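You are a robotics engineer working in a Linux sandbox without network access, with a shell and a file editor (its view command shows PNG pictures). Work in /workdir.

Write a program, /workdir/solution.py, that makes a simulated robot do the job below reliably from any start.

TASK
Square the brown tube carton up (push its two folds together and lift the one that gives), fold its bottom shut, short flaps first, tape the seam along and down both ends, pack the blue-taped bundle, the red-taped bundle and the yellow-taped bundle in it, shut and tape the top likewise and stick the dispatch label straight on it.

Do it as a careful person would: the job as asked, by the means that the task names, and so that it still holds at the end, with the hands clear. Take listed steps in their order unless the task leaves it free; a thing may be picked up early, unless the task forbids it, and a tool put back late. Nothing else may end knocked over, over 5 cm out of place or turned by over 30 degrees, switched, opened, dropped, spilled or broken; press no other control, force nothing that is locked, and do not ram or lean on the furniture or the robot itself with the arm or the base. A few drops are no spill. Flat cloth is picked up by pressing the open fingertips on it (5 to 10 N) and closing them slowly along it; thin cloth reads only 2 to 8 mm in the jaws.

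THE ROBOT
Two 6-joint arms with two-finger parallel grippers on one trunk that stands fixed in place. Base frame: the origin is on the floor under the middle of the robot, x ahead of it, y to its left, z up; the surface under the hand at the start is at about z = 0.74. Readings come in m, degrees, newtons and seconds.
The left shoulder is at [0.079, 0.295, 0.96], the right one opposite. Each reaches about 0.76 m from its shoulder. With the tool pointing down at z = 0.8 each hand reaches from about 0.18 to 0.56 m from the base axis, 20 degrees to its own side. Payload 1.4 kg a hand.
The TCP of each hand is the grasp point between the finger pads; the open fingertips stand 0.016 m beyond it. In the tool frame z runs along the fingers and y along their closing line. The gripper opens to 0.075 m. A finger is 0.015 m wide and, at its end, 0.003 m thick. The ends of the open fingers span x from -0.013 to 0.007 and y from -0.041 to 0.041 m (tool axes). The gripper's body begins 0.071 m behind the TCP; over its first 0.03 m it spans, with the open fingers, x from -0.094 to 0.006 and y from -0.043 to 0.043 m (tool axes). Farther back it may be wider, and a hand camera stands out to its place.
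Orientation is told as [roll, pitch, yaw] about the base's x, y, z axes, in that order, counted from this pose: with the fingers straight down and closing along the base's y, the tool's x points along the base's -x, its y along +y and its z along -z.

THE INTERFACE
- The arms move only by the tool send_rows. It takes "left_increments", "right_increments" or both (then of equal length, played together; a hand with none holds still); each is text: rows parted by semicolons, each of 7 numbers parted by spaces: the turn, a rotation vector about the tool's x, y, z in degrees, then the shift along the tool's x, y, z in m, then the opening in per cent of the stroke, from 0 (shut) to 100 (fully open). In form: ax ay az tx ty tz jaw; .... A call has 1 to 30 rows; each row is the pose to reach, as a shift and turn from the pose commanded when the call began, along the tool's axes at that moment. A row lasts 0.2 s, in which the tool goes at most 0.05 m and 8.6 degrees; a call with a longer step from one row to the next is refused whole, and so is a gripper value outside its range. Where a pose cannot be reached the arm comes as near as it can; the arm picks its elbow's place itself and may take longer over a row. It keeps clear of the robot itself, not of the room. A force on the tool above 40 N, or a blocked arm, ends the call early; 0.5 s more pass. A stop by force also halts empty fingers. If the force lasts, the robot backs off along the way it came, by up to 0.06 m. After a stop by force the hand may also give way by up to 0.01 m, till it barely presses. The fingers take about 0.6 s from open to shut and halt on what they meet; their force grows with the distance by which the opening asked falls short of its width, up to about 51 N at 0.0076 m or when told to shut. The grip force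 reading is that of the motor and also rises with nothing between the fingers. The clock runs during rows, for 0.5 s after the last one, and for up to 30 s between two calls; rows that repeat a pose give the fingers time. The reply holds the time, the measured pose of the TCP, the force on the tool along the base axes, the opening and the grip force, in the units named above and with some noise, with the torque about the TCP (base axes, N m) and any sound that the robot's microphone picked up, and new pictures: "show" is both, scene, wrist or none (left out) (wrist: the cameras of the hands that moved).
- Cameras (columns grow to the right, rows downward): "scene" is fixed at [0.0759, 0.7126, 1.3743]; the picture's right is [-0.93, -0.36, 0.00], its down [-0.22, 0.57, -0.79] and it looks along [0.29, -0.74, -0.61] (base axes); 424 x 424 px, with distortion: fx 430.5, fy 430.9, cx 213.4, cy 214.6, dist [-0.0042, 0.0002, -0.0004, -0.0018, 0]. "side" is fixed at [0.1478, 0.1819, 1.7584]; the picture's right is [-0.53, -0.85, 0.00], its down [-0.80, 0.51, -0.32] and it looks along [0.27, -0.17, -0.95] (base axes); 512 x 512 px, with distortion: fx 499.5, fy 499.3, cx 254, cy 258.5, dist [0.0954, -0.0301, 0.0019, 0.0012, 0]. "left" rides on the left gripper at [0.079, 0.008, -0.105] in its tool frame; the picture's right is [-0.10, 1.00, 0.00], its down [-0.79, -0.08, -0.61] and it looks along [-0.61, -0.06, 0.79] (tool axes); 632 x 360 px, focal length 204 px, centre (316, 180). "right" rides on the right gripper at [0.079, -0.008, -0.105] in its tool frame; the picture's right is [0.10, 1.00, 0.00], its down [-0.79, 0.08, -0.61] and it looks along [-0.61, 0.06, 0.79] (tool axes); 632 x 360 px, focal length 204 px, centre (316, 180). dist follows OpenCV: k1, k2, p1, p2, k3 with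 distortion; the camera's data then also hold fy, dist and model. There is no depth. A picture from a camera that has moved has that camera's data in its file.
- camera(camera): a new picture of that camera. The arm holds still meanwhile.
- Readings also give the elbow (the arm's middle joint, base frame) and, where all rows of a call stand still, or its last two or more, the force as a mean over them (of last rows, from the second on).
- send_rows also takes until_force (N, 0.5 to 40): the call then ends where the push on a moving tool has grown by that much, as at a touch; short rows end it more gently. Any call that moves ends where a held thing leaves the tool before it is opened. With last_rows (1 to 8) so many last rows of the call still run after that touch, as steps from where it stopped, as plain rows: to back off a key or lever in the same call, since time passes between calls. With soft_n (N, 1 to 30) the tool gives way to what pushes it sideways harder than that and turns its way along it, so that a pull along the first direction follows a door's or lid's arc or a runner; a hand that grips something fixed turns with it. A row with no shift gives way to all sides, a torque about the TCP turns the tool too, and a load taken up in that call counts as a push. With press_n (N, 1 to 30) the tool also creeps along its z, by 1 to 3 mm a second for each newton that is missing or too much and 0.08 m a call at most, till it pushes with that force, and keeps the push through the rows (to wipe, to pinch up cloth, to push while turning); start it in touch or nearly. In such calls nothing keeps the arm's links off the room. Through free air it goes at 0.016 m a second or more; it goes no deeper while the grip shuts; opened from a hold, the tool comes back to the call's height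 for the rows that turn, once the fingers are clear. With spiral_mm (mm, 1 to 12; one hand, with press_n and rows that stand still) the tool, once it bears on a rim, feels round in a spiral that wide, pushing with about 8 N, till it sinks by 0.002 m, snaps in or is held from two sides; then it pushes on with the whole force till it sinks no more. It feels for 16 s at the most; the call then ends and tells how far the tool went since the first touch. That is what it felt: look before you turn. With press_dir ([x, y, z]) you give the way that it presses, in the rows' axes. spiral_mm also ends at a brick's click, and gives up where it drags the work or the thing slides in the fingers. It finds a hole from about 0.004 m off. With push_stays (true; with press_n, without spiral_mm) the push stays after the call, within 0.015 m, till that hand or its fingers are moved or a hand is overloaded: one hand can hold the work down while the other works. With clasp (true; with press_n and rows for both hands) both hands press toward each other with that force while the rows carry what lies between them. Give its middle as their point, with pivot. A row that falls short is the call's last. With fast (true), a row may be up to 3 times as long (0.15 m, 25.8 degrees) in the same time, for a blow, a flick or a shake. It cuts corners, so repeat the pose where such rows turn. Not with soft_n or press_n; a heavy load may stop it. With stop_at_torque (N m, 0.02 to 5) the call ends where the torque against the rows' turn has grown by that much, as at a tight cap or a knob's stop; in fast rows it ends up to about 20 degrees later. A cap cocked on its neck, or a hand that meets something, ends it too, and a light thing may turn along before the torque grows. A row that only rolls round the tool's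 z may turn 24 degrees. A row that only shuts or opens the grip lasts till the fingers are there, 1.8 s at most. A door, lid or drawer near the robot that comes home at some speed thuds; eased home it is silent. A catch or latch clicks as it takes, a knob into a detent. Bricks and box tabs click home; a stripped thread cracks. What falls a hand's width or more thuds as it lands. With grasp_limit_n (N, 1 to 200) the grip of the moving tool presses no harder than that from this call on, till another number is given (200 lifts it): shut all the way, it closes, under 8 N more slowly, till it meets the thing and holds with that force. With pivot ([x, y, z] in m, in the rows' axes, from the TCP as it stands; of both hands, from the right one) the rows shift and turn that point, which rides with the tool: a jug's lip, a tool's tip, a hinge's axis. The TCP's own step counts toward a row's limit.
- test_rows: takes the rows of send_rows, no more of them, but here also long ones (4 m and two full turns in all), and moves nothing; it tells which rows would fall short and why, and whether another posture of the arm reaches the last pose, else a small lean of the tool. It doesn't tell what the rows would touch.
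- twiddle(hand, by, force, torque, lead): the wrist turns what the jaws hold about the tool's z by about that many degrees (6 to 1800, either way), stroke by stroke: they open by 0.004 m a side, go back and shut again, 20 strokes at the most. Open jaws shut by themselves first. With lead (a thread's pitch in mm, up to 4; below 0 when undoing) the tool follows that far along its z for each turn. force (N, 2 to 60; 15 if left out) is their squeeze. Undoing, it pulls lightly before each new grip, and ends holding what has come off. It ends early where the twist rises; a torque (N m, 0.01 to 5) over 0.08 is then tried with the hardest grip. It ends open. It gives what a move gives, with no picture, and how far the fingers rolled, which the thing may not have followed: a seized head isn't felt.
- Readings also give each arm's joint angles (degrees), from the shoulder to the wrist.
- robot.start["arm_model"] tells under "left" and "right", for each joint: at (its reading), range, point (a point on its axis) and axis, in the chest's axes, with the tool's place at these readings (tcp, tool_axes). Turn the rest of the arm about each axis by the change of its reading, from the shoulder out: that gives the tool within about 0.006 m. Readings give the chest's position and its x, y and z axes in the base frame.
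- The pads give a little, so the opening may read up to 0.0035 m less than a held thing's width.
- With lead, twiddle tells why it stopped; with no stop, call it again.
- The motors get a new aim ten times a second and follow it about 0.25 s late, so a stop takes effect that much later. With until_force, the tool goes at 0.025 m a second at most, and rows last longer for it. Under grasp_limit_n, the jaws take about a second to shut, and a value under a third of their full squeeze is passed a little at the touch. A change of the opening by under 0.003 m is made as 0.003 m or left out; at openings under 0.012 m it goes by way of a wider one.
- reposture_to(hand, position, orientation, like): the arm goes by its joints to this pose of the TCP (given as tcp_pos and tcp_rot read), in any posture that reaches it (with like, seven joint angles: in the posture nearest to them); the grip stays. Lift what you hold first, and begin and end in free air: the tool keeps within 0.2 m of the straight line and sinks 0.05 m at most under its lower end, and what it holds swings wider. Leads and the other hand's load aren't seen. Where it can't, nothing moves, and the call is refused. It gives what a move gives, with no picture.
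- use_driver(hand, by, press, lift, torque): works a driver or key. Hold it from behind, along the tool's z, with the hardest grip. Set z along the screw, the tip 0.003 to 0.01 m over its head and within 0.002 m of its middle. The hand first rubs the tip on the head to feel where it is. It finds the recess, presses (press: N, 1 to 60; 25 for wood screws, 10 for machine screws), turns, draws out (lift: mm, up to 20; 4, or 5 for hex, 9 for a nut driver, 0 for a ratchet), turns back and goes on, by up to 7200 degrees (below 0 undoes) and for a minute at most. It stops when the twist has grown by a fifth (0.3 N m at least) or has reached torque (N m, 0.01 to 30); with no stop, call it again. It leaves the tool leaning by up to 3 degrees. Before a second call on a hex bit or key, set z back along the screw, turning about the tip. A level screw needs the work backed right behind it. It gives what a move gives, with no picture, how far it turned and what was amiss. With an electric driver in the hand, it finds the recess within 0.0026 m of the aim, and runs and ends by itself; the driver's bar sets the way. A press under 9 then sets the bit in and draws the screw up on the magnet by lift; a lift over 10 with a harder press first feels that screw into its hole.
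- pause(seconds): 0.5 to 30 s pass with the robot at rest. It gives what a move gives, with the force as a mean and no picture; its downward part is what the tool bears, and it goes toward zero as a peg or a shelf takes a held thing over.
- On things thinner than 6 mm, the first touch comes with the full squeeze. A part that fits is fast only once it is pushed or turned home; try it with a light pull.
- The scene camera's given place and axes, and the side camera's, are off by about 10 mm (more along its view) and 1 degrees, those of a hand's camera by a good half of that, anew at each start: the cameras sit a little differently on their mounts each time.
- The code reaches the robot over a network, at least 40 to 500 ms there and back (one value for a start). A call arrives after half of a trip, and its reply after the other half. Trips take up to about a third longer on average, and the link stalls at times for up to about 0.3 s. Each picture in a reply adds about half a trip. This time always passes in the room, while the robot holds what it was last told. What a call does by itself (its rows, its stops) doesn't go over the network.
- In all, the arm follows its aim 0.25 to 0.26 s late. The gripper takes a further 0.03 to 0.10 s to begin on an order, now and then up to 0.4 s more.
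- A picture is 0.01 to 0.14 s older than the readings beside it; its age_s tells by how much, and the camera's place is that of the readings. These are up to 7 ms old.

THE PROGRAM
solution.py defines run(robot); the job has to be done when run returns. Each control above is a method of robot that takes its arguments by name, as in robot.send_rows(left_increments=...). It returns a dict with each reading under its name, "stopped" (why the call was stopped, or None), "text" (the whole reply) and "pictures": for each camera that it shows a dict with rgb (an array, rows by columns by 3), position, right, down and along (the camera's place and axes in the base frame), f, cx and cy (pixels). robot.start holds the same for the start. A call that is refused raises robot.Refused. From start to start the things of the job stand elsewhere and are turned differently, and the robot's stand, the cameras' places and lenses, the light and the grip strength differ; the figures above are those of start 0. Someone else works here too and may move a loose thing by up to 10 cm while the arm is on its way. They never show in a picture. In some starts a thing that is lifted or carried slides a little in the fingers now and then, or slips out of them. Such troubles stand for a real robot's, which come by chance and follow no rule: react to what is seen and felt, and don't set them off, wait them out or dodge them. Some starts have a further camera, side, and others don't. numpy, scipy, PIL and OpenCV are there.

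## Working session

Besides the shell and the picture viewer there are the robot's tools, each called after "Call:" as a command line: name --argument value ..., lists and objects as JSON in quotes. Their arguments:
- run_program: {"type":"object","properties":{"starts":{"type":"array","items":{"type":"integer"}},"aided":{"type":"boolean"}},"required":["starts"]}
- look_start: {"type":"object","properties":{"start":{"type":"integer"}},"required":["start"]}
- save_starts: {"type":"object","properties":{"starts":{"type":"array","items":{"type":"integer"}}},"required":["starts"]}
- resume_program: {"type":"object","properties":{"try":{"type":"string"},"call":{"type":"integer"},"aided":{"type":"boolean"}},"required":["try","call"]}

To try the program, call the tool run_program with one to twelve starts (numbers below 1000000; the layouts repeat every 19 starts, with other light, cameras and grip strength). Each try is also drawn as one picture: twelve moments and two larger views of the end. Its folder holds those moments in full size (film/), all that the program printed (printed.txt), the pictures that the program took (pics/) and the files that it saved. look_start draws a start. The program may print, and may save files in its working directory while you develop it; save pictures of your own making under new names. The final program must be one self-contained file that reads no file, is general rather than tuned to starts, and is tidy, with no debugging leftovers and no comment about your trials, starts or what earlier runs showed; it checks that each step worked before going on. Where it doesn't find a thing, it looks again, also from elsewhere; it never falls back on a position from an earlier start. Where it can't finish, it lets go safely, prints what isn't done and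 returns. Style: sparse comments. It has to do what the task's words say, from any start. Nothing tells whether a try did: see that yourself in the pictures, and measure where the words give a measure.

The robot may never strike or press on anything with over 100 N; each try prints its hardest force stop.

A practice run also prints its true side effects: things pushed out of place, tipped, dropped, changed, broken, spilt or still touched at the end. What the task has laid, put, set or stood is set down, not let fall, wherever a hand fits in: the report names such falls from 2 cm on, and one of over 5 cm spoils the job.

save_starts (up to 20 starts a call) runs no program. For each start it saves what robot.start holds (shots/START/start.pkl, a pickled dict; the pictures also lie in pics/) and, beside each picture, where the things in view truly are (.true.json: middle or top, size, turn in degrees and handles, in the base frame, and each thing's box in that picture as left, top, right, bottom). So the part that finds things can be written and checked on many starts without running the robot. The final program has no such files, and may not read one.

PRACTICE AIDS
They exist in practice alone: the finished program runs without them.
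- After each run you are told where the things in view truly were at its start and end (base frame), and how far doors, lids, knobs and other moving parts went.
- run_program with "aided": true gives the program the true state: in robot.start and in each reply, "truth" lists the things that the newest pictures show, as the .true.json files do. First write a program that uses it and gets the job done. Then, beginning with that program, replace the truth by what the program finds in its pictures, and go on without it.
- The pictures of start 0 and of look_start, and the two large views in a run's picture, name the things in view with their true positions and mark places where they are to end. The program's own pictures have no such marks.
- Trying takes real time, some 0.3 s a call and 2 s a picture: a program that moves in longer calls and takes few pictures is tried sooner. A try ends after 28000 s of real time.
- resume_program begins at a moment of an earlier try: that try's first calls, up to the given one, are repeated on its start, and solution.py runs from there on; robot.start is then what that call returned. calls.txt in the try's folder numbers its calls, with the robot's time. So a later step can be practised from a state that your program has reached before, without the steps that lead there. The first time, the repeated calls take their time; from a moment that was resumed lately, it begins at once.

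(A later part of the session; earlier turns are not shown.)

```bash
cd /workdir && cat src/65_planning.py src/95_run.py
```

```text
# ---------------------------------------------------------------- planning

EITHER = (-1, 0, 1, 0)


def plan(**ranges):
    """Marks a method that works a motion out, and rates its ease, for values within these ranges."""
    def mark(method):
        method.ranges = ranges
        return method
    return mark


def sign(value):
    return np.where(value < 0, -1.0, 1.0)


class Planner(Eyes):
    def __init__(self, robot):
        super().__init__(robot)
        self.grips, self.homes, self.moves, self.confirmed = {}, {}, 0, None

    def best(self, method, *given, **ranges):
        return self.suited(method, *given, search(lambda c: [method(*given, c).ease], effort=2, **{**method.ranges, **ranges}))

    def suited(self, method, *given):
        motion = method(*given)
        motion.c, motion.ease = given[-1], np.min(motion.ease)
        return motion

    def best_spot(self, uses, **ranges):
        """The spot that suits all its uses, each a planning method with its arguments. Gives the spot and its ease.

        Each spot tries several variants of each use; those that did well at good spots are bred on."""
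        rng, stock, variants = np.random.default_rng(3), {}, 8

        def rated(spots):
            for k, (method, *given) in enumerate(uses(spot(*np.repeat(spots, variants, 0).T))):
                low, wished, high, _, named = spans(method.ranges)
                size = (len(spots) * variants, len(low))
                parents = rng.choice(stock.get(k, [wished]), size[0]) + rng.normal(size=size) * (high - low) * rng.choice((0, 0.04, 0.12), size)
                trials = np.where(rng.random(size) < (0.08 if stock else 0.7), rng.uniform(low, high, size), np.clip(parents, low, high))
                ease = method(*given, named(trials.T)).ease.reshape(-1, variants)
                yield np.column_stack([ease.max(1), trials.reshape(*ease.shape, -1)[np.arange(len(ease)), ease.argmax(1)]])

        def score(c):
            fittest = [np.vstack(parts) for parts in zip(*map(rated, np.array_split(vec(c.x, c.y, c.yaw), len(c.x) // 60)))]
            eases = [trials[:, 0] for trials in fittest]
            good = np.argsort(-np.minimum(eases, 15).sum(0))[:len(c.x) // 4]
            stock.update({k: trials[good, 1:] for k, trials in enumerate(fittest)})
            return eases

        c = search(score, effort=2, **ranges)
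        return spot(c.x, c.y, c.yaw), c.ease

    def well_placed(self, uses, enough, moving, move, *given, **ranges):
        """Tells whether the carton's spot suits some uses; if there is a clearly better one, moves it there instead."""
        carton = self.carton
        ease = min(self.best(*use).ease for use in uses(carton))
        if ease < max(enough - 4 * self.moves, -6):
            goal, better = self.best_spot(lambda at: [*uses(carton.but(at=at)), (moving, carton, *given, at)], **ranges)
            if better > ease + 4 and (np.array(carton.at.gap(goal)) > (0.012, 3)).any():
                self.moves += 1
                move(*given, goal)
                return False
        self.moves = 0
        return True

    def room(self, box, without=()):
        """The ease for a thing that fills this box."""
        points = box.points((7, 5, 3))
        gaps = [np.minimum(other.distance(points).min(-1), box.distance(other.points()).min(-1)) for other in self.obstacles("carton", *without)]
        return least(*[8 + 1000 * gap for gap in gaps])

    def support(self, box):
        """How far inside the edge of table and bench a box stands."""
        cells = np.round((box.points((5, 3, 1)) - PLAN[0, 0]) / CELL).astype(int)
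        return least(1000 * self.footing[tuple(np.clip(cells[..., k], 0, PLAN.shape[k] - 1) for k in range(2))].min(-1))

    # ------------------------------------------------------------ keeping track of things

    def place(self, carton):
        self.carton = carton
        self.boxes["carton"] = carton.boxes()

    def fit(self, guess, views, doubt, reaches):
        def carton(v):
            return guess.but(at=spot(*v[:3]), corner=v[3], flaps=v[4:])

        values = np.array([*guess.at.p[:2], guess.at.yaw, guess.corner, *guess.flaps])
        fit = adjust(lambda v: carton(v).shapes(), values, np.multiply((0.01, 0.01, 3, 3, 4, 4, 4, 4), doubt), views, reaches)
        fit.carton = carton(fit.values)
        return fit

    def inspect(self, hands, doubt=1):
        """Corrects the carton's place and shape from where the cameras are now. Tells whether they show it about as expected."""
        fit = self.fit(self.carton, self.shoot(*hands, *self.fixed), doubt, (20, 10, 5, 3))
        if fit.share > 0.6:
            self.place(fit.carton)
        return fit.share > 0.6

    def review(self, hands, *others):
        """Sees what has become of the carton: what was expected, or else one of the others."""
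        if not self.inspect(hands, 2):
            self.locate(self.carton, *others)

    def locate(self, *guesses):
        """Looks for the carton with the hands clear, wherever near its guessed places it may be."""
        guesses, views = guesses or [self.carton], []
        for attempt in range(3):
            for hand in HANDS:
                target = guesses[0].frame @ vec(0, 0, -DEPTH / 2)
                if self.peer(hand, target, slope=(20, 55 - 12 * attempt, 80), distance=(0.25, 0.36, 0.6), avoid=self.wary(0.06)):
                    views += self.shoot(hand)
            views += self.shoot(*self.fixed)
            fits = [self.fit(guess, views, 3, (24, 12, 6, 3)) for guess in guesses]
            if max(fit.share for fit in fits) < 0.75:
                shifts = np.arange(-0.15, 0.16, 0.03)
                trials = [guess.but(at=guess.at.moved(x, y).turned(rz(turn)))
                          for guess in guesses for x in shifts for y in shifts for turn in (-40, -20, 0, 20, 40)]
                trials.sort(key=lambda trial: -overlap(views, *trial.shapes()[0]))
                fits += [self.fit(trial, views, 4, (30, 20, 12, 6, 3)) for trial in trials[:5]]
            fit = max(fits, key=lambda fit: fit.share * fit.matched)
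            if fit.share > 0.65:
                return self.place(fit.carton)
        raise Trouble("the carton cannot be made out")

    def wary(self, margin):
        points = np.vstack([box.points() for box in self.boxes["carton"]])
        return [Box(Pose(), points.min(0) - margin, points.max(0) + margin)]

    def check(self, thing, *hands):
        """Corrects a thing's place from where the cameras are now; if it has gone, finds it anew and says so."""
        at, views = self.at[thing.name], self.shoot(*hands, *self.fixed, screens=self.boxes["carton"])
        fit = adjust(lambda v: thing.shapes(spot(*v)), (*at.p[:2], at.yaw), (0.008, 0.008, 3), views, (14, 7, 4, 3))
        if fit.share > thing.share and fit.matched > 15:
            self.note(thing, fit.values)
            return at.gap(self.at[thing.name])[0] < 0.015
        if at is self.confirmed:
            return True
        self.look_for(thing)
        self.confirmed = self.at[thing.name] if at.gap(self.at[thing.name])[0] < 0.01 else None
        return False

    def look_for(self, thing):
        near, views, screens = self.at[thing.name].p, [], self.boxes["carton"]
        for hand in sorted(HANDS, key=lambda hand: norm(ROOT[hand] - near)) * 2:
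            if self.peer(hand, near, slope=(35, 50 if views else 70, 89), distance=(0.22, 0.33, 0.6), avoid=[LOW_DOWN]):
                more = self.shoot(hand, *self.fixed, screens=screens)
                views += more
                for some in (more, more[:1], views):
                    place = self.spy(thing, some, near)
                    if place is not None:
                        return self.note(thing, place)
        for more in self.sweep(screens):
            views += more
            place = self.spy(thing, views)
            if place is not None:
                return self.note(thing, place)
        raise Trouble("the %s is nowhere to be seen" % thing.name)

    # ------------------------------------------------------------ getting there and away

    def rest(self, *hands):
        for hand in hands or HANDS:
            if self.aimed(hand).gap(REST[hand])[0] > 0.01:
                self.go(hand, REST[hand])

    def stand_by(self, motion):
        """Takes the hands to where a motion begins, and a hand that it does not use out of the way."""
        if motion.ease < -7:
            raise Trouble("there is no room for the arms")
        for hand in set(HANDS) - set(motion.ready):
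            self.rest(hand)
        for hand, (pose, jaw) in motion.ready.items():
            jaw = self.jaw[hand] if self.load[hand][0] else jaw
            self.grip(hand, jaw)
            if self.stance(hand, pose, jaw, self.held[hand]).apart(self.stance(OTHER[hand])) < min(motion.ease, 30) - 2:
                self.rest(OTHER[hand])
            self.go(hand, pose)

    def prepare(self, method, *given, **ranges):
        """Plans a motion at the carton, goes to its beginning, and suits it to what is seen from there."""
        motion = self.best(method, self.carton, *given, **ranges)
        self.stand_by(motion)
        expected = self.carton
        if not self.inspect(motion.ready) or expected.at.gap(self.carton.at)[0] > 0.02:
            raise Trouble("the carton is not where it was")
        return self.suited(method, self.carton, *given, motion.c)

    def withdraw(self):
        """Lets go of the carton and draws the hands back from whatever they touch."""
        for hand in HANDS:
            self.told[hand] = self.reading(hand)
            self.anchor(hand)
            if min(self.stance(hand).gap(box) for box in [TABLE_TOP, *self.obstacles("trunk")]) > 20:
                continue
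            if 0.001 < self.width(hand) < 0.008:
                self.grip(hand, 40)
            tool, other = self.tool(hand), self.stance(OTHER[hand])
            away = lambda c: tool.along(z=-c.back).moved(z=c.up)

            def score(c):
                arm = self.stance(hand, away(c), self.jaw[hand], self.held[hand])
                return [self.ease(arm, beside=other, avoid=[TABLE_TOP, *self.boxes.get("carton", ())])]

            try:
                self.move(0.06, **{hand: away(search(score, back=(0, 0.05, 0.09), up=(0, 0.02, 0.12)))})
            except Trouble:
                pass

    # ------------------------------------------------------------ carrying things

    def holds(self, thing):
        return self.width(thing.hand) > thing.widths[0]

    def grasp(self, thing, method, *given, **ranges):
        """Closes the fingers on a thing on the table."""
        hand = thing.hand
        for _ in range(5):
            motion = self.best(method, self.at[thing.name], *given, **ranges)
            self.stand_by(motion)
            if not self.check(thing, hand):
                continue
            self.homes.setdefault(thing.name, self.at[thing.name])
            pose = self.at[thing.name] @ motion.grip
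            self.move(0.08, **{hand: [pose.moved(z=0.04), pose.moved(z=0.01)]})
            self.exact(0.002, **{hand: pose})
            if self.tool(hand).gap(pose)[0] < thing.leeway:
                self.grip(hand, 0, thing.squeeze)
            if self.holds(thing) and self.width(hand) < thing.widths[1]:
                self.grips[thing.name] = motion.grip
                self.hold(hand, motion.grip, thing.balls, thing.weight)
                del self.boxes[thing.name]
                return motion
            self.grip(hand, thing.jaw)
            self.move(0.1, **{hand: pose.moved(z=0.06)})
            self.look_for(thing)
        raise Trouble("the %s cannot be taken hold of" % thing.name)

    def lift(self, thing, method, *given, **ranges):
        grip = self.grasp(thing, method, *given, **ranges).grip
        self.move(0.06, **{thing.hand: (self.at[thing.name] @ grip).moved(z=0.025)})
        self.check_grip(thing)

    def views_of_load(self, hand, *cameras):
        balls, self.held[hand] = self.held[hand], NOTHING
        views = self.shoot(*cameras)
        self.held[hand] = balls
        return views

    def check_grip(self, thing):
        """Sees how a carried thing has slid between the pads. A little is allowed for; after more it has to be taken anew."""
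        views, tool, meant = self.views_of_load(thing.hand, thing.hand), self.tool(thing.hand), self.grips[thing.name]
        if not self.holds(thing):
            raise Trouble("the %s has slipped out" % thing.name)
        fits = [adjust(lambda v: thing.shapes(tool @ nudge(v) @ meant.inv()), (0, 0, down, 0, tilt, 0), (0.006, 0.002, 0.005, 1.5, 4, 1), views, (24, 12, 6, 3))
                for down, tilt in ((0, 0), (0.012, 0), (0.026, 0), (0, -12), (0, 12))]
        fit = max(fits, key=lambda fit: fit.share * (1.25 if fit is fits[0] else 1))
        if fit.share > 0.4 and fit.matched > 15:
            self.grips[thing.name] = meant @ nudge(fit.values * (1, 0, 1, 0, 1, 0)).inv()
            self.hold(thing.hand, self.grips[thing.name], thing.balls, thing.weight)
            if norm(fit.values[:3]) > 0.012 or abs(fit.values[4]) > 7:
                raise Trouble("the %s has slid in the fingers" % thing.name)
        return fit

    def set_down(self, thing, pose, jaw):
        """Lowers a thing from just above its place, and lets go."""
        self.move(0.05, **{thing.hand: pose.moved(z=0.006)})
        self.hold(thing.hand)
        self.move(0.05, **{thing.hand: pose})
        self.grip(thing.hand, jaw)
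        del self.grips[thing.name]

    def lay(self, thing, goal):
        pose = goal @ self.grips[thing.name]
        if self.aimed(thing.hand).gap(pose)[0] > 0.035:
            self.go(thing.hand, pose.moved(z=0.03))
        self.set_down(thing, pose, thing.jaw)
        self.note(thing, (*goal.p[:2], goal.yaw))
        self.move(0.1, **{thing.hand: pose.moved(z=0.06)})
        self.check(thing, thing.hand)

    def free_hands(self):
        """Lays a carried thing back where it was, or finds it where it has fallen."""
        lost = {}
        for thing in (GUN, *BUNDLES):
            if thing.name in self.grips and not self.holds(thing):
                lost[thing.name] = self.tool(thing.hand) @ self.grips.pop(thing.name).inv()
                self.note(thing, (*lost[thing.name].p[:2], lost[thing.name].yaw))
                self.hold(thing.hand)
        self.withdraw()
        for thing in (GUN, *BUNDLES):
            if thing.name in self.grips:
                self.lay(thing, self.at[thing.name])
            elif thing.name in lost:
                self.look_for(thing)

    def guesses(self):
        carton = self.carton
        if isinstance(carton, Lying):
            return [carton] + [carton.but(corner=corner) for corner in (88, 45, 20, 4) if not carton.sealed]
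        return [carton] + [carton.but(flaps=flaps) for flaps in FLAP_STAGES]

    def persist(self, done, advance, patience=6):
        """Takes step after step, looking afresh after any trouble, until the result is there."""
        troubles = []
        while len(troubles) < patience:
            try:
                if troubles:
                    self.free_hands()
                    self.locate(*self.guesses())
                for _ in range(14):
                    if done():
                        return
                    advance()
                raise Trouble("the steps lead nowhere")
            except (Trouble, self.robot.Refused) as trouble:
                troubles.append(trouble)
        raise Trouble(troubles[-1])


# ---------------------------------------------------------------- the job

def run(robot):
    job = Labelling(robot)
    steps = [("find the things", job.survey), ("clear the work place", job.clear_table), ("square the carton up", job.square_up),
             ("stand it bottom up", job.stand_up), ("shut and tape the bottom", job.close), ("turn the carton over", job.turn_over),
             ("stand it top up", lambda: job.stand_up(job.packing)), ("pack the bundles", job.pack), ("shut and tape the top", job.close),
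             ("stick the label on", job.stick), ("put the tape gun back", job.finish)]
    for k, (_, step) in enumerate(steps):
        try:
            step()
        except (Trouble, robot.Refused) as trouble:
            print("Not done: %s. Reason: %s." % ("; ".join(name for name, _ in steps[k:]), trouble))
            return job.give_up()
```

```bash
cd /workdir && cat src/20_arm.py src/30_motion.py
```

```text
# ---------------------------------------------------------------- the arms' build

HANDS = ("left", "right")
OTHER = {"left": "right", "right": "left"}
ROOT = {"left": vec(0.06, 0.3, 0.96), "right": vec(0.06, -0.3, 0.96)}
UPPER, FORE, FORE_BEND = 0.264, math.hypot(0.245, 0.06), math.atan2(0.06, 0.245)
WRIST_LINK, WRIST_TO_TCP = 0.074, vec(0.044, 0, 0.1663)
LOW, HIGH = vec(-148, -88, 2, -88, -88, -118), vec(148, 118, 175, 88, 88, 118)
DOWN = np.diag([-1.0, 1.0, -1.0])
STROKE = 0.075

# Points of the tool: the fingertips, the fingers' straight edge, the camera's front.
TIP, EDGE, LENS = vec(-0.002, 0, 0.016), vec(0.007, 0, -0.012), vec(0.085, 0, -0.103)

STIFFNESS = np.radians([80, 80, 80, 11, 10, 10])
FRICTION_LAG = vec(0.2, 0.42, 0.1, 0.15, 0.17, 0.18)
LAG_SPREAD = vec(0.25, 0.45, 0.3, 0.3, 0.3, 0.3)
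MOST_BEYOND = vec(0.115, 21.0)
LINK_GIVE = vec(0, 0.03, 0.02, 0.42, 0.45, 0.4)


def aim(yaw, lean=0.0, roll=0.0):
    """Fingers down with the camera behind them, leant toward the heading yaw, then rolled about themselves."""
    return rz(yaw) @ ry(-lean) @ DOWN @ rz(roll)


def with_point(point, place, R):
    """The tool's pose that has one of its points at a place."""
    return Pose(place - act(R, point), R)


def forward(hand, q):
    """The tool's pose, and a point and the axis of each joint."""
    R1 = rz(q[..., 0])
    R3 = R1 @ ry(q[..., 1] + q[..., 2] - 90)
    R4 = R3 @ ry(q[..., 3])
    R = R4 @ rz(q[..., 4]) @ rx(q[..., 5]) @ ry(90)
    shoulder = ROOT[hand] + 0.02 * R1[..., 0]
    elbow = shoulder + UPPER * (R1 @ ry(q[..., 1]))[..., 2]
    knuckle = elbow + R3 @ vec(0.245, 0, 0.06)
    wrist = knuckle + WRIST_LINK * R4[..., 0]
    points = np.stack([shoulder - 0.02 * R1[..., 0], shoulder, elbow, knuckle, wrist, wrist], -2)
    axes = np.stack([R1[..., 2], R1[..., 1], R1[..., 1], R1[..., 1], R4[..., 2], R[..., 2]], -2)
    return Pose(wrist + R @ WRIST_TO_TCP, R), points, axes


def tool_at(hand, q):
    return forward(hand, q)[0]


def solve(hand, pose):
    """The joint angles for a pose, and the reach that is left."""
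    wx, wy, wz = np.moveaxis(pose.p - pose.R @ WRIST_TO_TCP - ROOT[hand], -1, 0)
    q1 = np.arctan2(wy, wx)
    c, s = np.cos(q1), np.sin(q1)
    across = [c * pose.R[..., 1, k] - s * pose.R[..., 0, k] for k in range(3)]
    pitch = np.arctan2(-pose.R[..., 2, 2], c * pose.R[..., 0, 2] + s * pose.R[..., 1, 2])
    r = np.hypot(wx, wy) - 0.02 - WRIST_LINK * np.cos(pitch)
    z = wz + WRIST_LINK * np.sin(pitch)
    d = np.hypot(r, z)
    bend = np.arccos(np.clip((d * d - UPPER ** 2 - FORE ** 2) / (2 * UPPER * FORE), -1, 0.995))
    q2 = np.arctan2(r, z) - np.arctan2(FORE * np.sin(bend), UPPER + FORE * np.cos(bend))
    q3 = bend + FORE_BEND
    q = vec(q1, q2, q3, pitch - q2 - q3 + math.pi / 2, np.arcsin(np.clip(across[2], -1, 1)), np.arctan2(across[0], across[1]))
    return wrap(np.degrees(q)), UPPER + FORE - 0.004 - d


def levers(hand, q, point):
    """The joint torques for a unit force along each base axis at a point of the tool."""
    tool, points, axes = forward(hand, q)
    return np.cross(axes, (tool @ point)[..., None, :] - points)


def pushing(hand, pose, force, point=TIP):
    """The command under which the soft arm stands at this pose while it pushes with this force."""
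    q = solve(hand, pose)[0]
    return tool_at(hand, q + act(levers(hand, q, point), force) / STIFFNESS)


def sag(hand, q):
    """How far the links bend under their own weight, which the readings do not show."""
    tool, points, axes = forward(hand, q)
    middles = (points[..., 1:5, :] + points[..., 2:, :]) / 2
    centres = np.concatenate([middles, (tool @ vec(-0.03, 0, -0.1))[..., None, :]], -2)
    weights = np.triu(np.tile(vec(13.7, 9.8, 4.5, 3.9, 8.8), (6, 1)), -1)
    arms = np.cross(axes[..., None, :], centres[..., None, :, :] - points[..., None, :])[..., 2]
    return -(arms * weights).sum(-1) * LINK_GIVE


# ---------------------------------------------------------------- room to move

FINGER = np.array([(-0.003, 0, 0.009, 0.007), (-0.008, 0.001, -0.008, 0.011), (-0.022, 0.004, -0.026, 0.014),
                   (-0.044, 0.008, -0.045, 0.015), (-0.010, 0.008, -0.050, 0.015), (-0.080, 0.013, -0.058, 0.012)])
HAND = np.array([(x, y, -0.086, 0.016) for x in (-0.079, -0.044, -0.009) for y in (-0.034, 0.034)]
                + [(-0.044, 0, -0.125, 0.034), (0.04, 0, -0.122, 0.01), (0.087, 0, -0.113, 0.019)])
WRIST = np.array([(0.074, 0, 0, 0.036), (0.08, 0, 0.03, 0.03), (0.071, 0, 0.065, 0.037)])
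FOREARM = np.array([(0.248, 0, 0.057, 0.05), (0.2, 0, 0.062, 0.043), (0.15, 0, 0.066, 0.037), (0.1, 0, 0.06, 0.038), (0.032, 0, 0.054, 0.066)])
UPPER_ARM = np.array([(0, 0, 0.26, 0.047), (0, 0, 0.18, 0.058), (0, 0, 0.1, 0.055), (0, 0, 0.03, 0.06)])
FINGERS, GRIPPER = 2 * len(FINGER), 2 * len(FINGER) + len(HAND)
NOTHING = np.zeros((0, 4))
ARM_GAP = 0.008
SWEEP = vec(7, 7, 6, 4.5, 3.5, 2)
TABLE_TOP = Box(Pose(), (-1, -2, TABLE - 1), (2, 2, TABLE))
TRUNK = [Box(Pose(), (-0.06, -0.41, 0.775), (0.18, 0.41, 0.835)), Box(Pose(), (-0.082, -0.035, 0.8), (-0.012, 0.035, 1.8))] + [
    Box(Pose(root), (-0.057, -0.057, -0.13), (0.057, 0.057, 0.048)) for root in ROOT.values()]


class Stance:
    """An arm at some joint angles, as balls that fill its fingers, its hand, what it holds and its links."""

    def __init__(self, hand, q, jaw=0.0, held=NOTHING, reach=1.0):
        self.hand, self.q, self.reach = hand, q, reach
        tool, points, _ = forward(hand, q)
        finger, base = FINGER + vec(0, jaw * STROKE / 200, 0, 0), rz(q[..., 0])
        links = [(tool.p, tool.R, np.vstack([finger, finger * vec(1, -1, 1, 1), HAND, held])),
                 (points[..., 3, :], base @ ry(q[..., 1:4].sum(-1) - 90), WRIST),
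                 (points[..., 2, :], base @ ry(q[..., 1:3].sum(-1) - 90), FOREARM), (points[..., 1, :], base @ ry(q[..., 1]), UPPER_ARM)]
        centres = np.concatenate([p[..., None, :] + balls[:, :3] @ flip(R) for p, R, balls in links], -2)
        self.centres = np.moveaxis(np.ascontiguousarray(np.moveaxis(centres, -1, 0), np.float32), 0, -1)
        self.radii = np.float32(np.concatenate([balls[:, 3] for _, _, balls in links]))

    def gap(self, box, first=0):
        return 1000 * (box.distance(self.centres[..., first:-3, :]) - self.radii[first:-3]).min(-1)

    def apart(self, other):
        a, b = np.ascontiguousarray(self.centres), other.centres
        squares = (a * a).sum(-1)[..., None] + (b * b).sum(-1)[..., None, :] - 2 * a @ np.ascontiguousarray(flip(b))
        gaps = np.sqrt(np.abs(squares)) - (self.radii[:, None] + other.radii)
        return 1000 * (gaps.reshape(*gaps.shape[:-2], -1).min(-1) - ARM_GAP)


def route(clearance, a, b, gap):
    """Joint angles that lead from a to b clear of everything, or None. A tree of short legs grows from each end."""
    rng, ends = np.random.default_rng(gap), [(q, clearance(q) - 2) for q in (a, b)]

    def far(u, v):
        return norm((u - v) * SWEEP)

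    def free(q):
        return clearance(q) > np.minimum(gap, np.minimum(*[there + 0.1 * far(q, end) for end, there in ends]))

    def open_between(u, v):
        return free(np.linspace(u, v, 2 + int(far(u, v) / 6))).all()

    def back(nodes, parents, k):
        return [nodes[k], *back(nodes, parents, parents[k])] if k else [nodes[0]]

    def tightened(way):
        ahead, way = [point for u, v in zip(way, way[1:]) for point in ((u + v) / 2, v)], way[:1]
        while ahead:
            skip = next((n for n in range(len(ahead) - 1, 0, -1) if open_between(way[-1], ahead[n])), 0)
            way, ahead = [*way, ahead[skip]], ahead[skip + 1:]
        return way

    if open_between(a, b):
        return [a, b]
    trees = [(a[None], [0]), (b[None], [0])]
    for step in range(160):
        (nodes, parents), (others, _) = trees[step % 2], trees[1 - step % 2]
        wanted = np.arange(len(others))[-16:]
        strays = np.vstack([nodes, others])[rng.integers(len(nodes) + len(others), size=32)] + rng.normal(size=(32, 6)) * rng.choice((30, 90), (32, 1)) / SWEEP
        aims = np.vstack([others[wanted], strays])
        nearest = far(aims[:, None], nodes).argmin(1)
        length = far(aims, nodes[nearest])
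        legs = nodes[nearest] + (aims - nodes[nearest]) * (np.minimum(1, 90 / (length + 1e-9)) * column(*np.arange(1, 16) / 15))[..., None]
        reached = np.cumprod(free(legs), 0).sum(0)
        for k in np.flatnonzero(((reached == 15) & (length < 90))[:len(wanted)]):
            way = back(nodes, parents, nearest[k])[::-1] + back(*trees[1 - step % 2], wanted[k])
            return tightened(tightened(tightened(way)[::-1])[::-1])[::-1 if step % 2 else 1]
        grown = np.flatnonzero(reached > 2)
        trees[step % 2] = np.vstack([nodes, legs[reached[grown] - 1, grown]]), [*parents, *nearest[grown]]
    return None


# ---------------------------------------------------------------- motion

class Arms:
    """Moves the arms in true coordinates: the joints' offsets are taken off orders and put on readings."""

    def __init__(self, robot):
        self.robot, self.reply = robot, robot.start
        self.offset = {hand: np.zeros(6) for hand in HANDS}
        self.told = {hand: self.reading(hand) for hand in HANDS}
        self.jaw = {hand: min(100.0, 100 * self.width(hand) / STROKE) for hand in HANDS}
        self.held = {hand: NOTHING for hand in HANDS}
        self.load = {hand: (0.0, TIP) for hand in HANDS}
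        self.adrift, self.sounds, self.beyond = set(HANDS), [], MOST_BEYOND
        self.boxes = {"trunk": TRUNK}

    def reading(self, hand):
        R = Rotation.from_euler("xyz", self.reply[hand + "_tcp_rot"], degrees=True).as_matrix()
        return Pose(self.reply[hand + "_tcp_pos"], R @ DOWN)

    def width(self, hand):
        return self.reply[hand + "_width"]

    def true_joints(self, hand, pose):
        q = solve(hand, pose)[0] + self.offset[hand]
        return q + sag(hand, q)

    def hold(self, hand, grip=Pose(), balls=NOTHING, weight=0.0):
        """Notes what the hand carries: the tool's pose and some balls, both in the thing's axes."""
        self.held[hand] = np.column_stack([grip.inv() @ balls[:, :3], balls[:, 3]])
        self.load[hand] = (weight, grip.inv() @ vec(0, 0, 0.025))

    def give(self, hand, q):
        weight, middle = self.load[hand]
        return act(levers(hand, q, middle), weight * UP) / STIFFNESS

    def orders(self, hand, path):
        """What to command for a path; each joint is aimed a little beyond its goal, to make up for its friction."""
        before, lag = self.true_joints(hand, self.reading(hand)), 0.0
        for q in [solve(hand, pose)[0] for part in path for pose in part.listed()]:
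            before, lag = q, np.clip(lag + 6 * (q - before), -1, 1)
            yield tool_at(hand, np.clip(q + lag * FRICTION_LAG + self.give(hand, q) - sag(hand, q) - self.offset[hand], LOW + 0.5, HIGH - 0.5))

    def tool(self, hand):
        return tool_at(hand, self.true_joints(hand, self.reading(hand)))

    def aimed_joints(self, hand):
        q = self.true_joints(hand, self.told[hand])
        return q - self.give(hand, q)

    def aimed(self, hand):
        return tool_at(hand, self.aimed_joints(hand))

    def felt(self, hand, point=TIP):
        """The force with which that point of the tool pushes, from how far the joints give."""
        q = self.true_joints(hand, self.reading(hand))
        give = (self.aimed_joints(hand) - q) / LAG_SPREAD
        return np.linalg.lstsq(levers(hand, q, point) / (STIFFNESS * LAG_SPREAD)[:, None], give, rcond=None)[0]

    def stance(self, hand, pose=None, jaw=0.0, held=NOTHING):
        if pose is None:
            return Stance(hand, self.true_joints(hand, self.reading(hand)), self.jaw[hand], self.held[hand])
        q, reach = solve(hand, pose)
        return Stance(hand, q, jaw, held, reach)

    def obstacles(self, *without):
        return [box for name, group in self.boxes.items() if name not in without for box in group]

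    def ease(self, *stances, beside=None, touch=(), avoid=(), without=()):
        """The least gap in mm, where a degree to a joint's limit counts as three; the fingers may touch some boxes."""
        boxes = self.obstacles("carton", *without)
        scores = [stances[0].apart(other) for other in (*stances[1:], beside) if other]
        for s in stances:
            q = s.q - self.offset[s.hand]
            scores += [5 + 3 * np.minimum(q - LOW, HIGH - q).min(-1), 4 + 1500 * s.reach]
            scores += [s.gap(box) for box in (*boxes, *avoid)] + [s.gap(box, FINGERS) for box in (TABLE_TOP, *touch)]
        return least(*scores)

    def send(self, rows, again=True, **options):
        count = len(next(iter(rows.values())))
        for first in range(0, count, 30):
            parts, texts = {hand: todo[first:first + 30] for hand, todo in rows.items()}, {}
            for hand, part in parts.items():
                steps = self.told[hand].inv() @ stacked([pose for pose, _ in part])
                texts[hand + "_increments"] = ";".join("%.3f %.3f %.3f %.5f %.5f %.5f %.1f" % (*turn, *shift, jaw)
                                                       for turn, shift, (_, jaw) in zip(rotvec(steps.R), steps.p, part))
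            self.reply = self.robot.send_rows(**texts, **options)
            self.sounds += re.findall(r"\w+", "".join(re.findall("heard:(.*)", self.reply["text"])))
            for hand, part in parts.items():
                self.told[hand], self.jaw[hand] = part[-1]
            if self.reply["stopped"] or "out of reach" in self.reply["text"]:
                self.told.update({hand: self.reading(hand) for hand in rows})
                self.adrift.update(HANDS)
                jolt = re.search(r"row (\d+) \((\w+) hand\): the force", self.reply["stopped"] or "")
                if again and jolt and jolt[2] not in rows:
                    return self.carry_on({hand: todo[first + int(jolt[1]) - 1:] for hand, todo in rows.items()}, **options)
                raise Trouble("a move was cut short (%s)" % (self.reply["stopped"] or "out of reach"))

    def carry_on(self, rows, **options):
        """A jolt on the hand that holds something down relaxes both arms; they take their orders up again."""
        orders = {hand: [rows[hand][0][0] if hand in rows else self.told[hand]] for hand in HANDS}
        self.told = {hand: self.reading(hand) for hand in HANDS}
        self.send(self.rows(orders, 0.06, 20), False)
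        self.send(rows, False, **options)

    def rows(self, orders, speed, turn, jaw=None):
        paths, rows = {hand: [self.told[hand], *path] for hand, path in orders.items()}, {hand: [] for hand in orders}
        for k in range(1, max(map(len, paths.values()))):
            legs = {hand: (path[min(k, len(path)) - 1], path[min(k, len(path) - 1)]) for hand, path in paths.items()}
            far, turned = np.max([a.gap(b) for a, b in legs.values()], 0)
            count = max(1, math.ceil(5 * max(far / speed, turned / turn)))
            for hand, (a, b) in legs.items():
                opening = (jaw or {}).get(hand, self.jaw[hand])
                rows[hand] += [(pose, opening) for pose in a.blend(b, np.arange(1, count + 1) / count).listed()]
        return rows

    def move(self, speed=0.1, turn=30.0, jaw=None, **paths):
        """The hands pass their poses in step."""
        self.send(self.rows({hand: self.orders(hand, path if isinstance(path, list) else [path]) for hand, path in paths.items()}, speed, turn, jaw))

    def grip(self, hand, jaw, force=200):
        if jaw != self.jaw[hand]:
            self.send({hand: [(self.told[hand], jaw)]}, grasp_limit_n=force)

    def exact(self, tolerance=0.0012, speed=0.05, **poses):
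        """Brings the tools closely to their poses in free air."""
        for _ in range(3):
            if poses:
                self.move(speed, **poses)
            poses = {hand: pose for hand, pose in poses.items() if (np.abs(self.tool(hand).p - pose.p) > tolerance).any()}

    def feel_table(self, **poses):
        """Presses fingertips lightly on the table. Gives for each hand how much higher than reckoned it meets it."""
        self.move(0.05, **{hand: [pose.moved(z=0.008), pushing(hand, pose, -3 * UP)] for hand, pose in poses.items()})
        errors = {hand: (self.tool(hand) @ TIP - pose @ TIP)[2] for hand, pose in poses.items()}
        return {hand: error if -0.007 < error < 0.014 else 0.0 for hand, error in errors.items()}

    def bear_down(self, hand, most, beside=None):
        """Presses where the fingers stand, as hard as the soft arm can without counting as blocked or as about to meet the robot.

        The robot judges both by the commanded poses; beside is the other hand's path meanwhile."""
        def commanded(hand, path):
            return stacked(list(self.orders(hand, [path])))

        pushes = pushing(hand, self.tool(hand), -np.arange(6, most + 0.1, 0.5)[:, None] * UP)
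        orders = commanded(hand, pushes)
        arm = self.stance(hand, Pose(orders.p[:, None], orders.R[:, None]), self.jaw[hand])
        gaps = [arm.gap(box) for box in TRUNK] + ([arm.apart(self.stance(OTHER[hand], commanded(OTHER[hand], beside), 30))] if beside else [])
        allowed = (np.transpose(self.reading(hand).gap(orders)) < self.beyond).all(1) & (np.hstack(gaps).min(1) > 2)
        try:
            self.move(0.08, **{hand: pushes.listed()[max(0, np.cumprod(allowed).sum() - 1)]})
        except Trouble:
            self.beyond = 0.92 * self.beyond
            raise

    def anchor(self, hand):
        """After a stop the commanded pose is known only roughly; an absolute order settles it."""
        try:
            self.reply = self.robot.reposture_to(hand=hand, position=list(self.reply[hand + "_tcp_pos"]),
                                                 orientation=list(self.reply[hand + "_tcp_rot"]),
                                                 like=list(self.reply[hand + "_joint angles"]))
            self.adrift.discard(hand)
        except self.robot.Refused:
            pass

    def go(self, hand, goal, speed=0.24, without=()):
        """Travels to a pose round whatever is in the way."""
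        if hand in self.adrift:
            self.told[hand] = self.reading(hand)
            self.anchor(hand)
        other = self.stance(OTHER[hand])
        boxes = [TABLE_TOP, *self.obstacles(*without)]

        def clearance(q):
            s, read = Stance(hand, q, self.jaw[hand], self.held[hand]), q - self.offset[hand]
            return np.min([6 * np.minimum(read - LOW, HIGH - read).min(-1), s.apart(other)] + [s.gap(box) for box in boxes], 0)

        for gap in (25, 12, 4):
            way = route(clearance, self.stance(hand).q, solve(hand, goal)[0], gap)
            if way:
                break
        else:
            raise Trouble("no way for the %s hand" % hand)
        poses, speed = [], min(speed, 0.15) if self.load[hand][0] else speed
        for a, b in zip(way, way[1:]):
            fine = np.linspace(a, b, 21)
            far, turned = 20 * np.max(tool_at(hand, fine[:-1]).gap(tool_at(hand, fine[1:])), 1)
            count = max(1, math.ceil(max(far / 0.19, turned / 33) / speed))
            poses += [tool_at(hand, np.linspace(a, b, count + 1)[1:]), tool_at(hand, b)]
        self.move(0.245, 42, **{hand: poses[:-1]})
```

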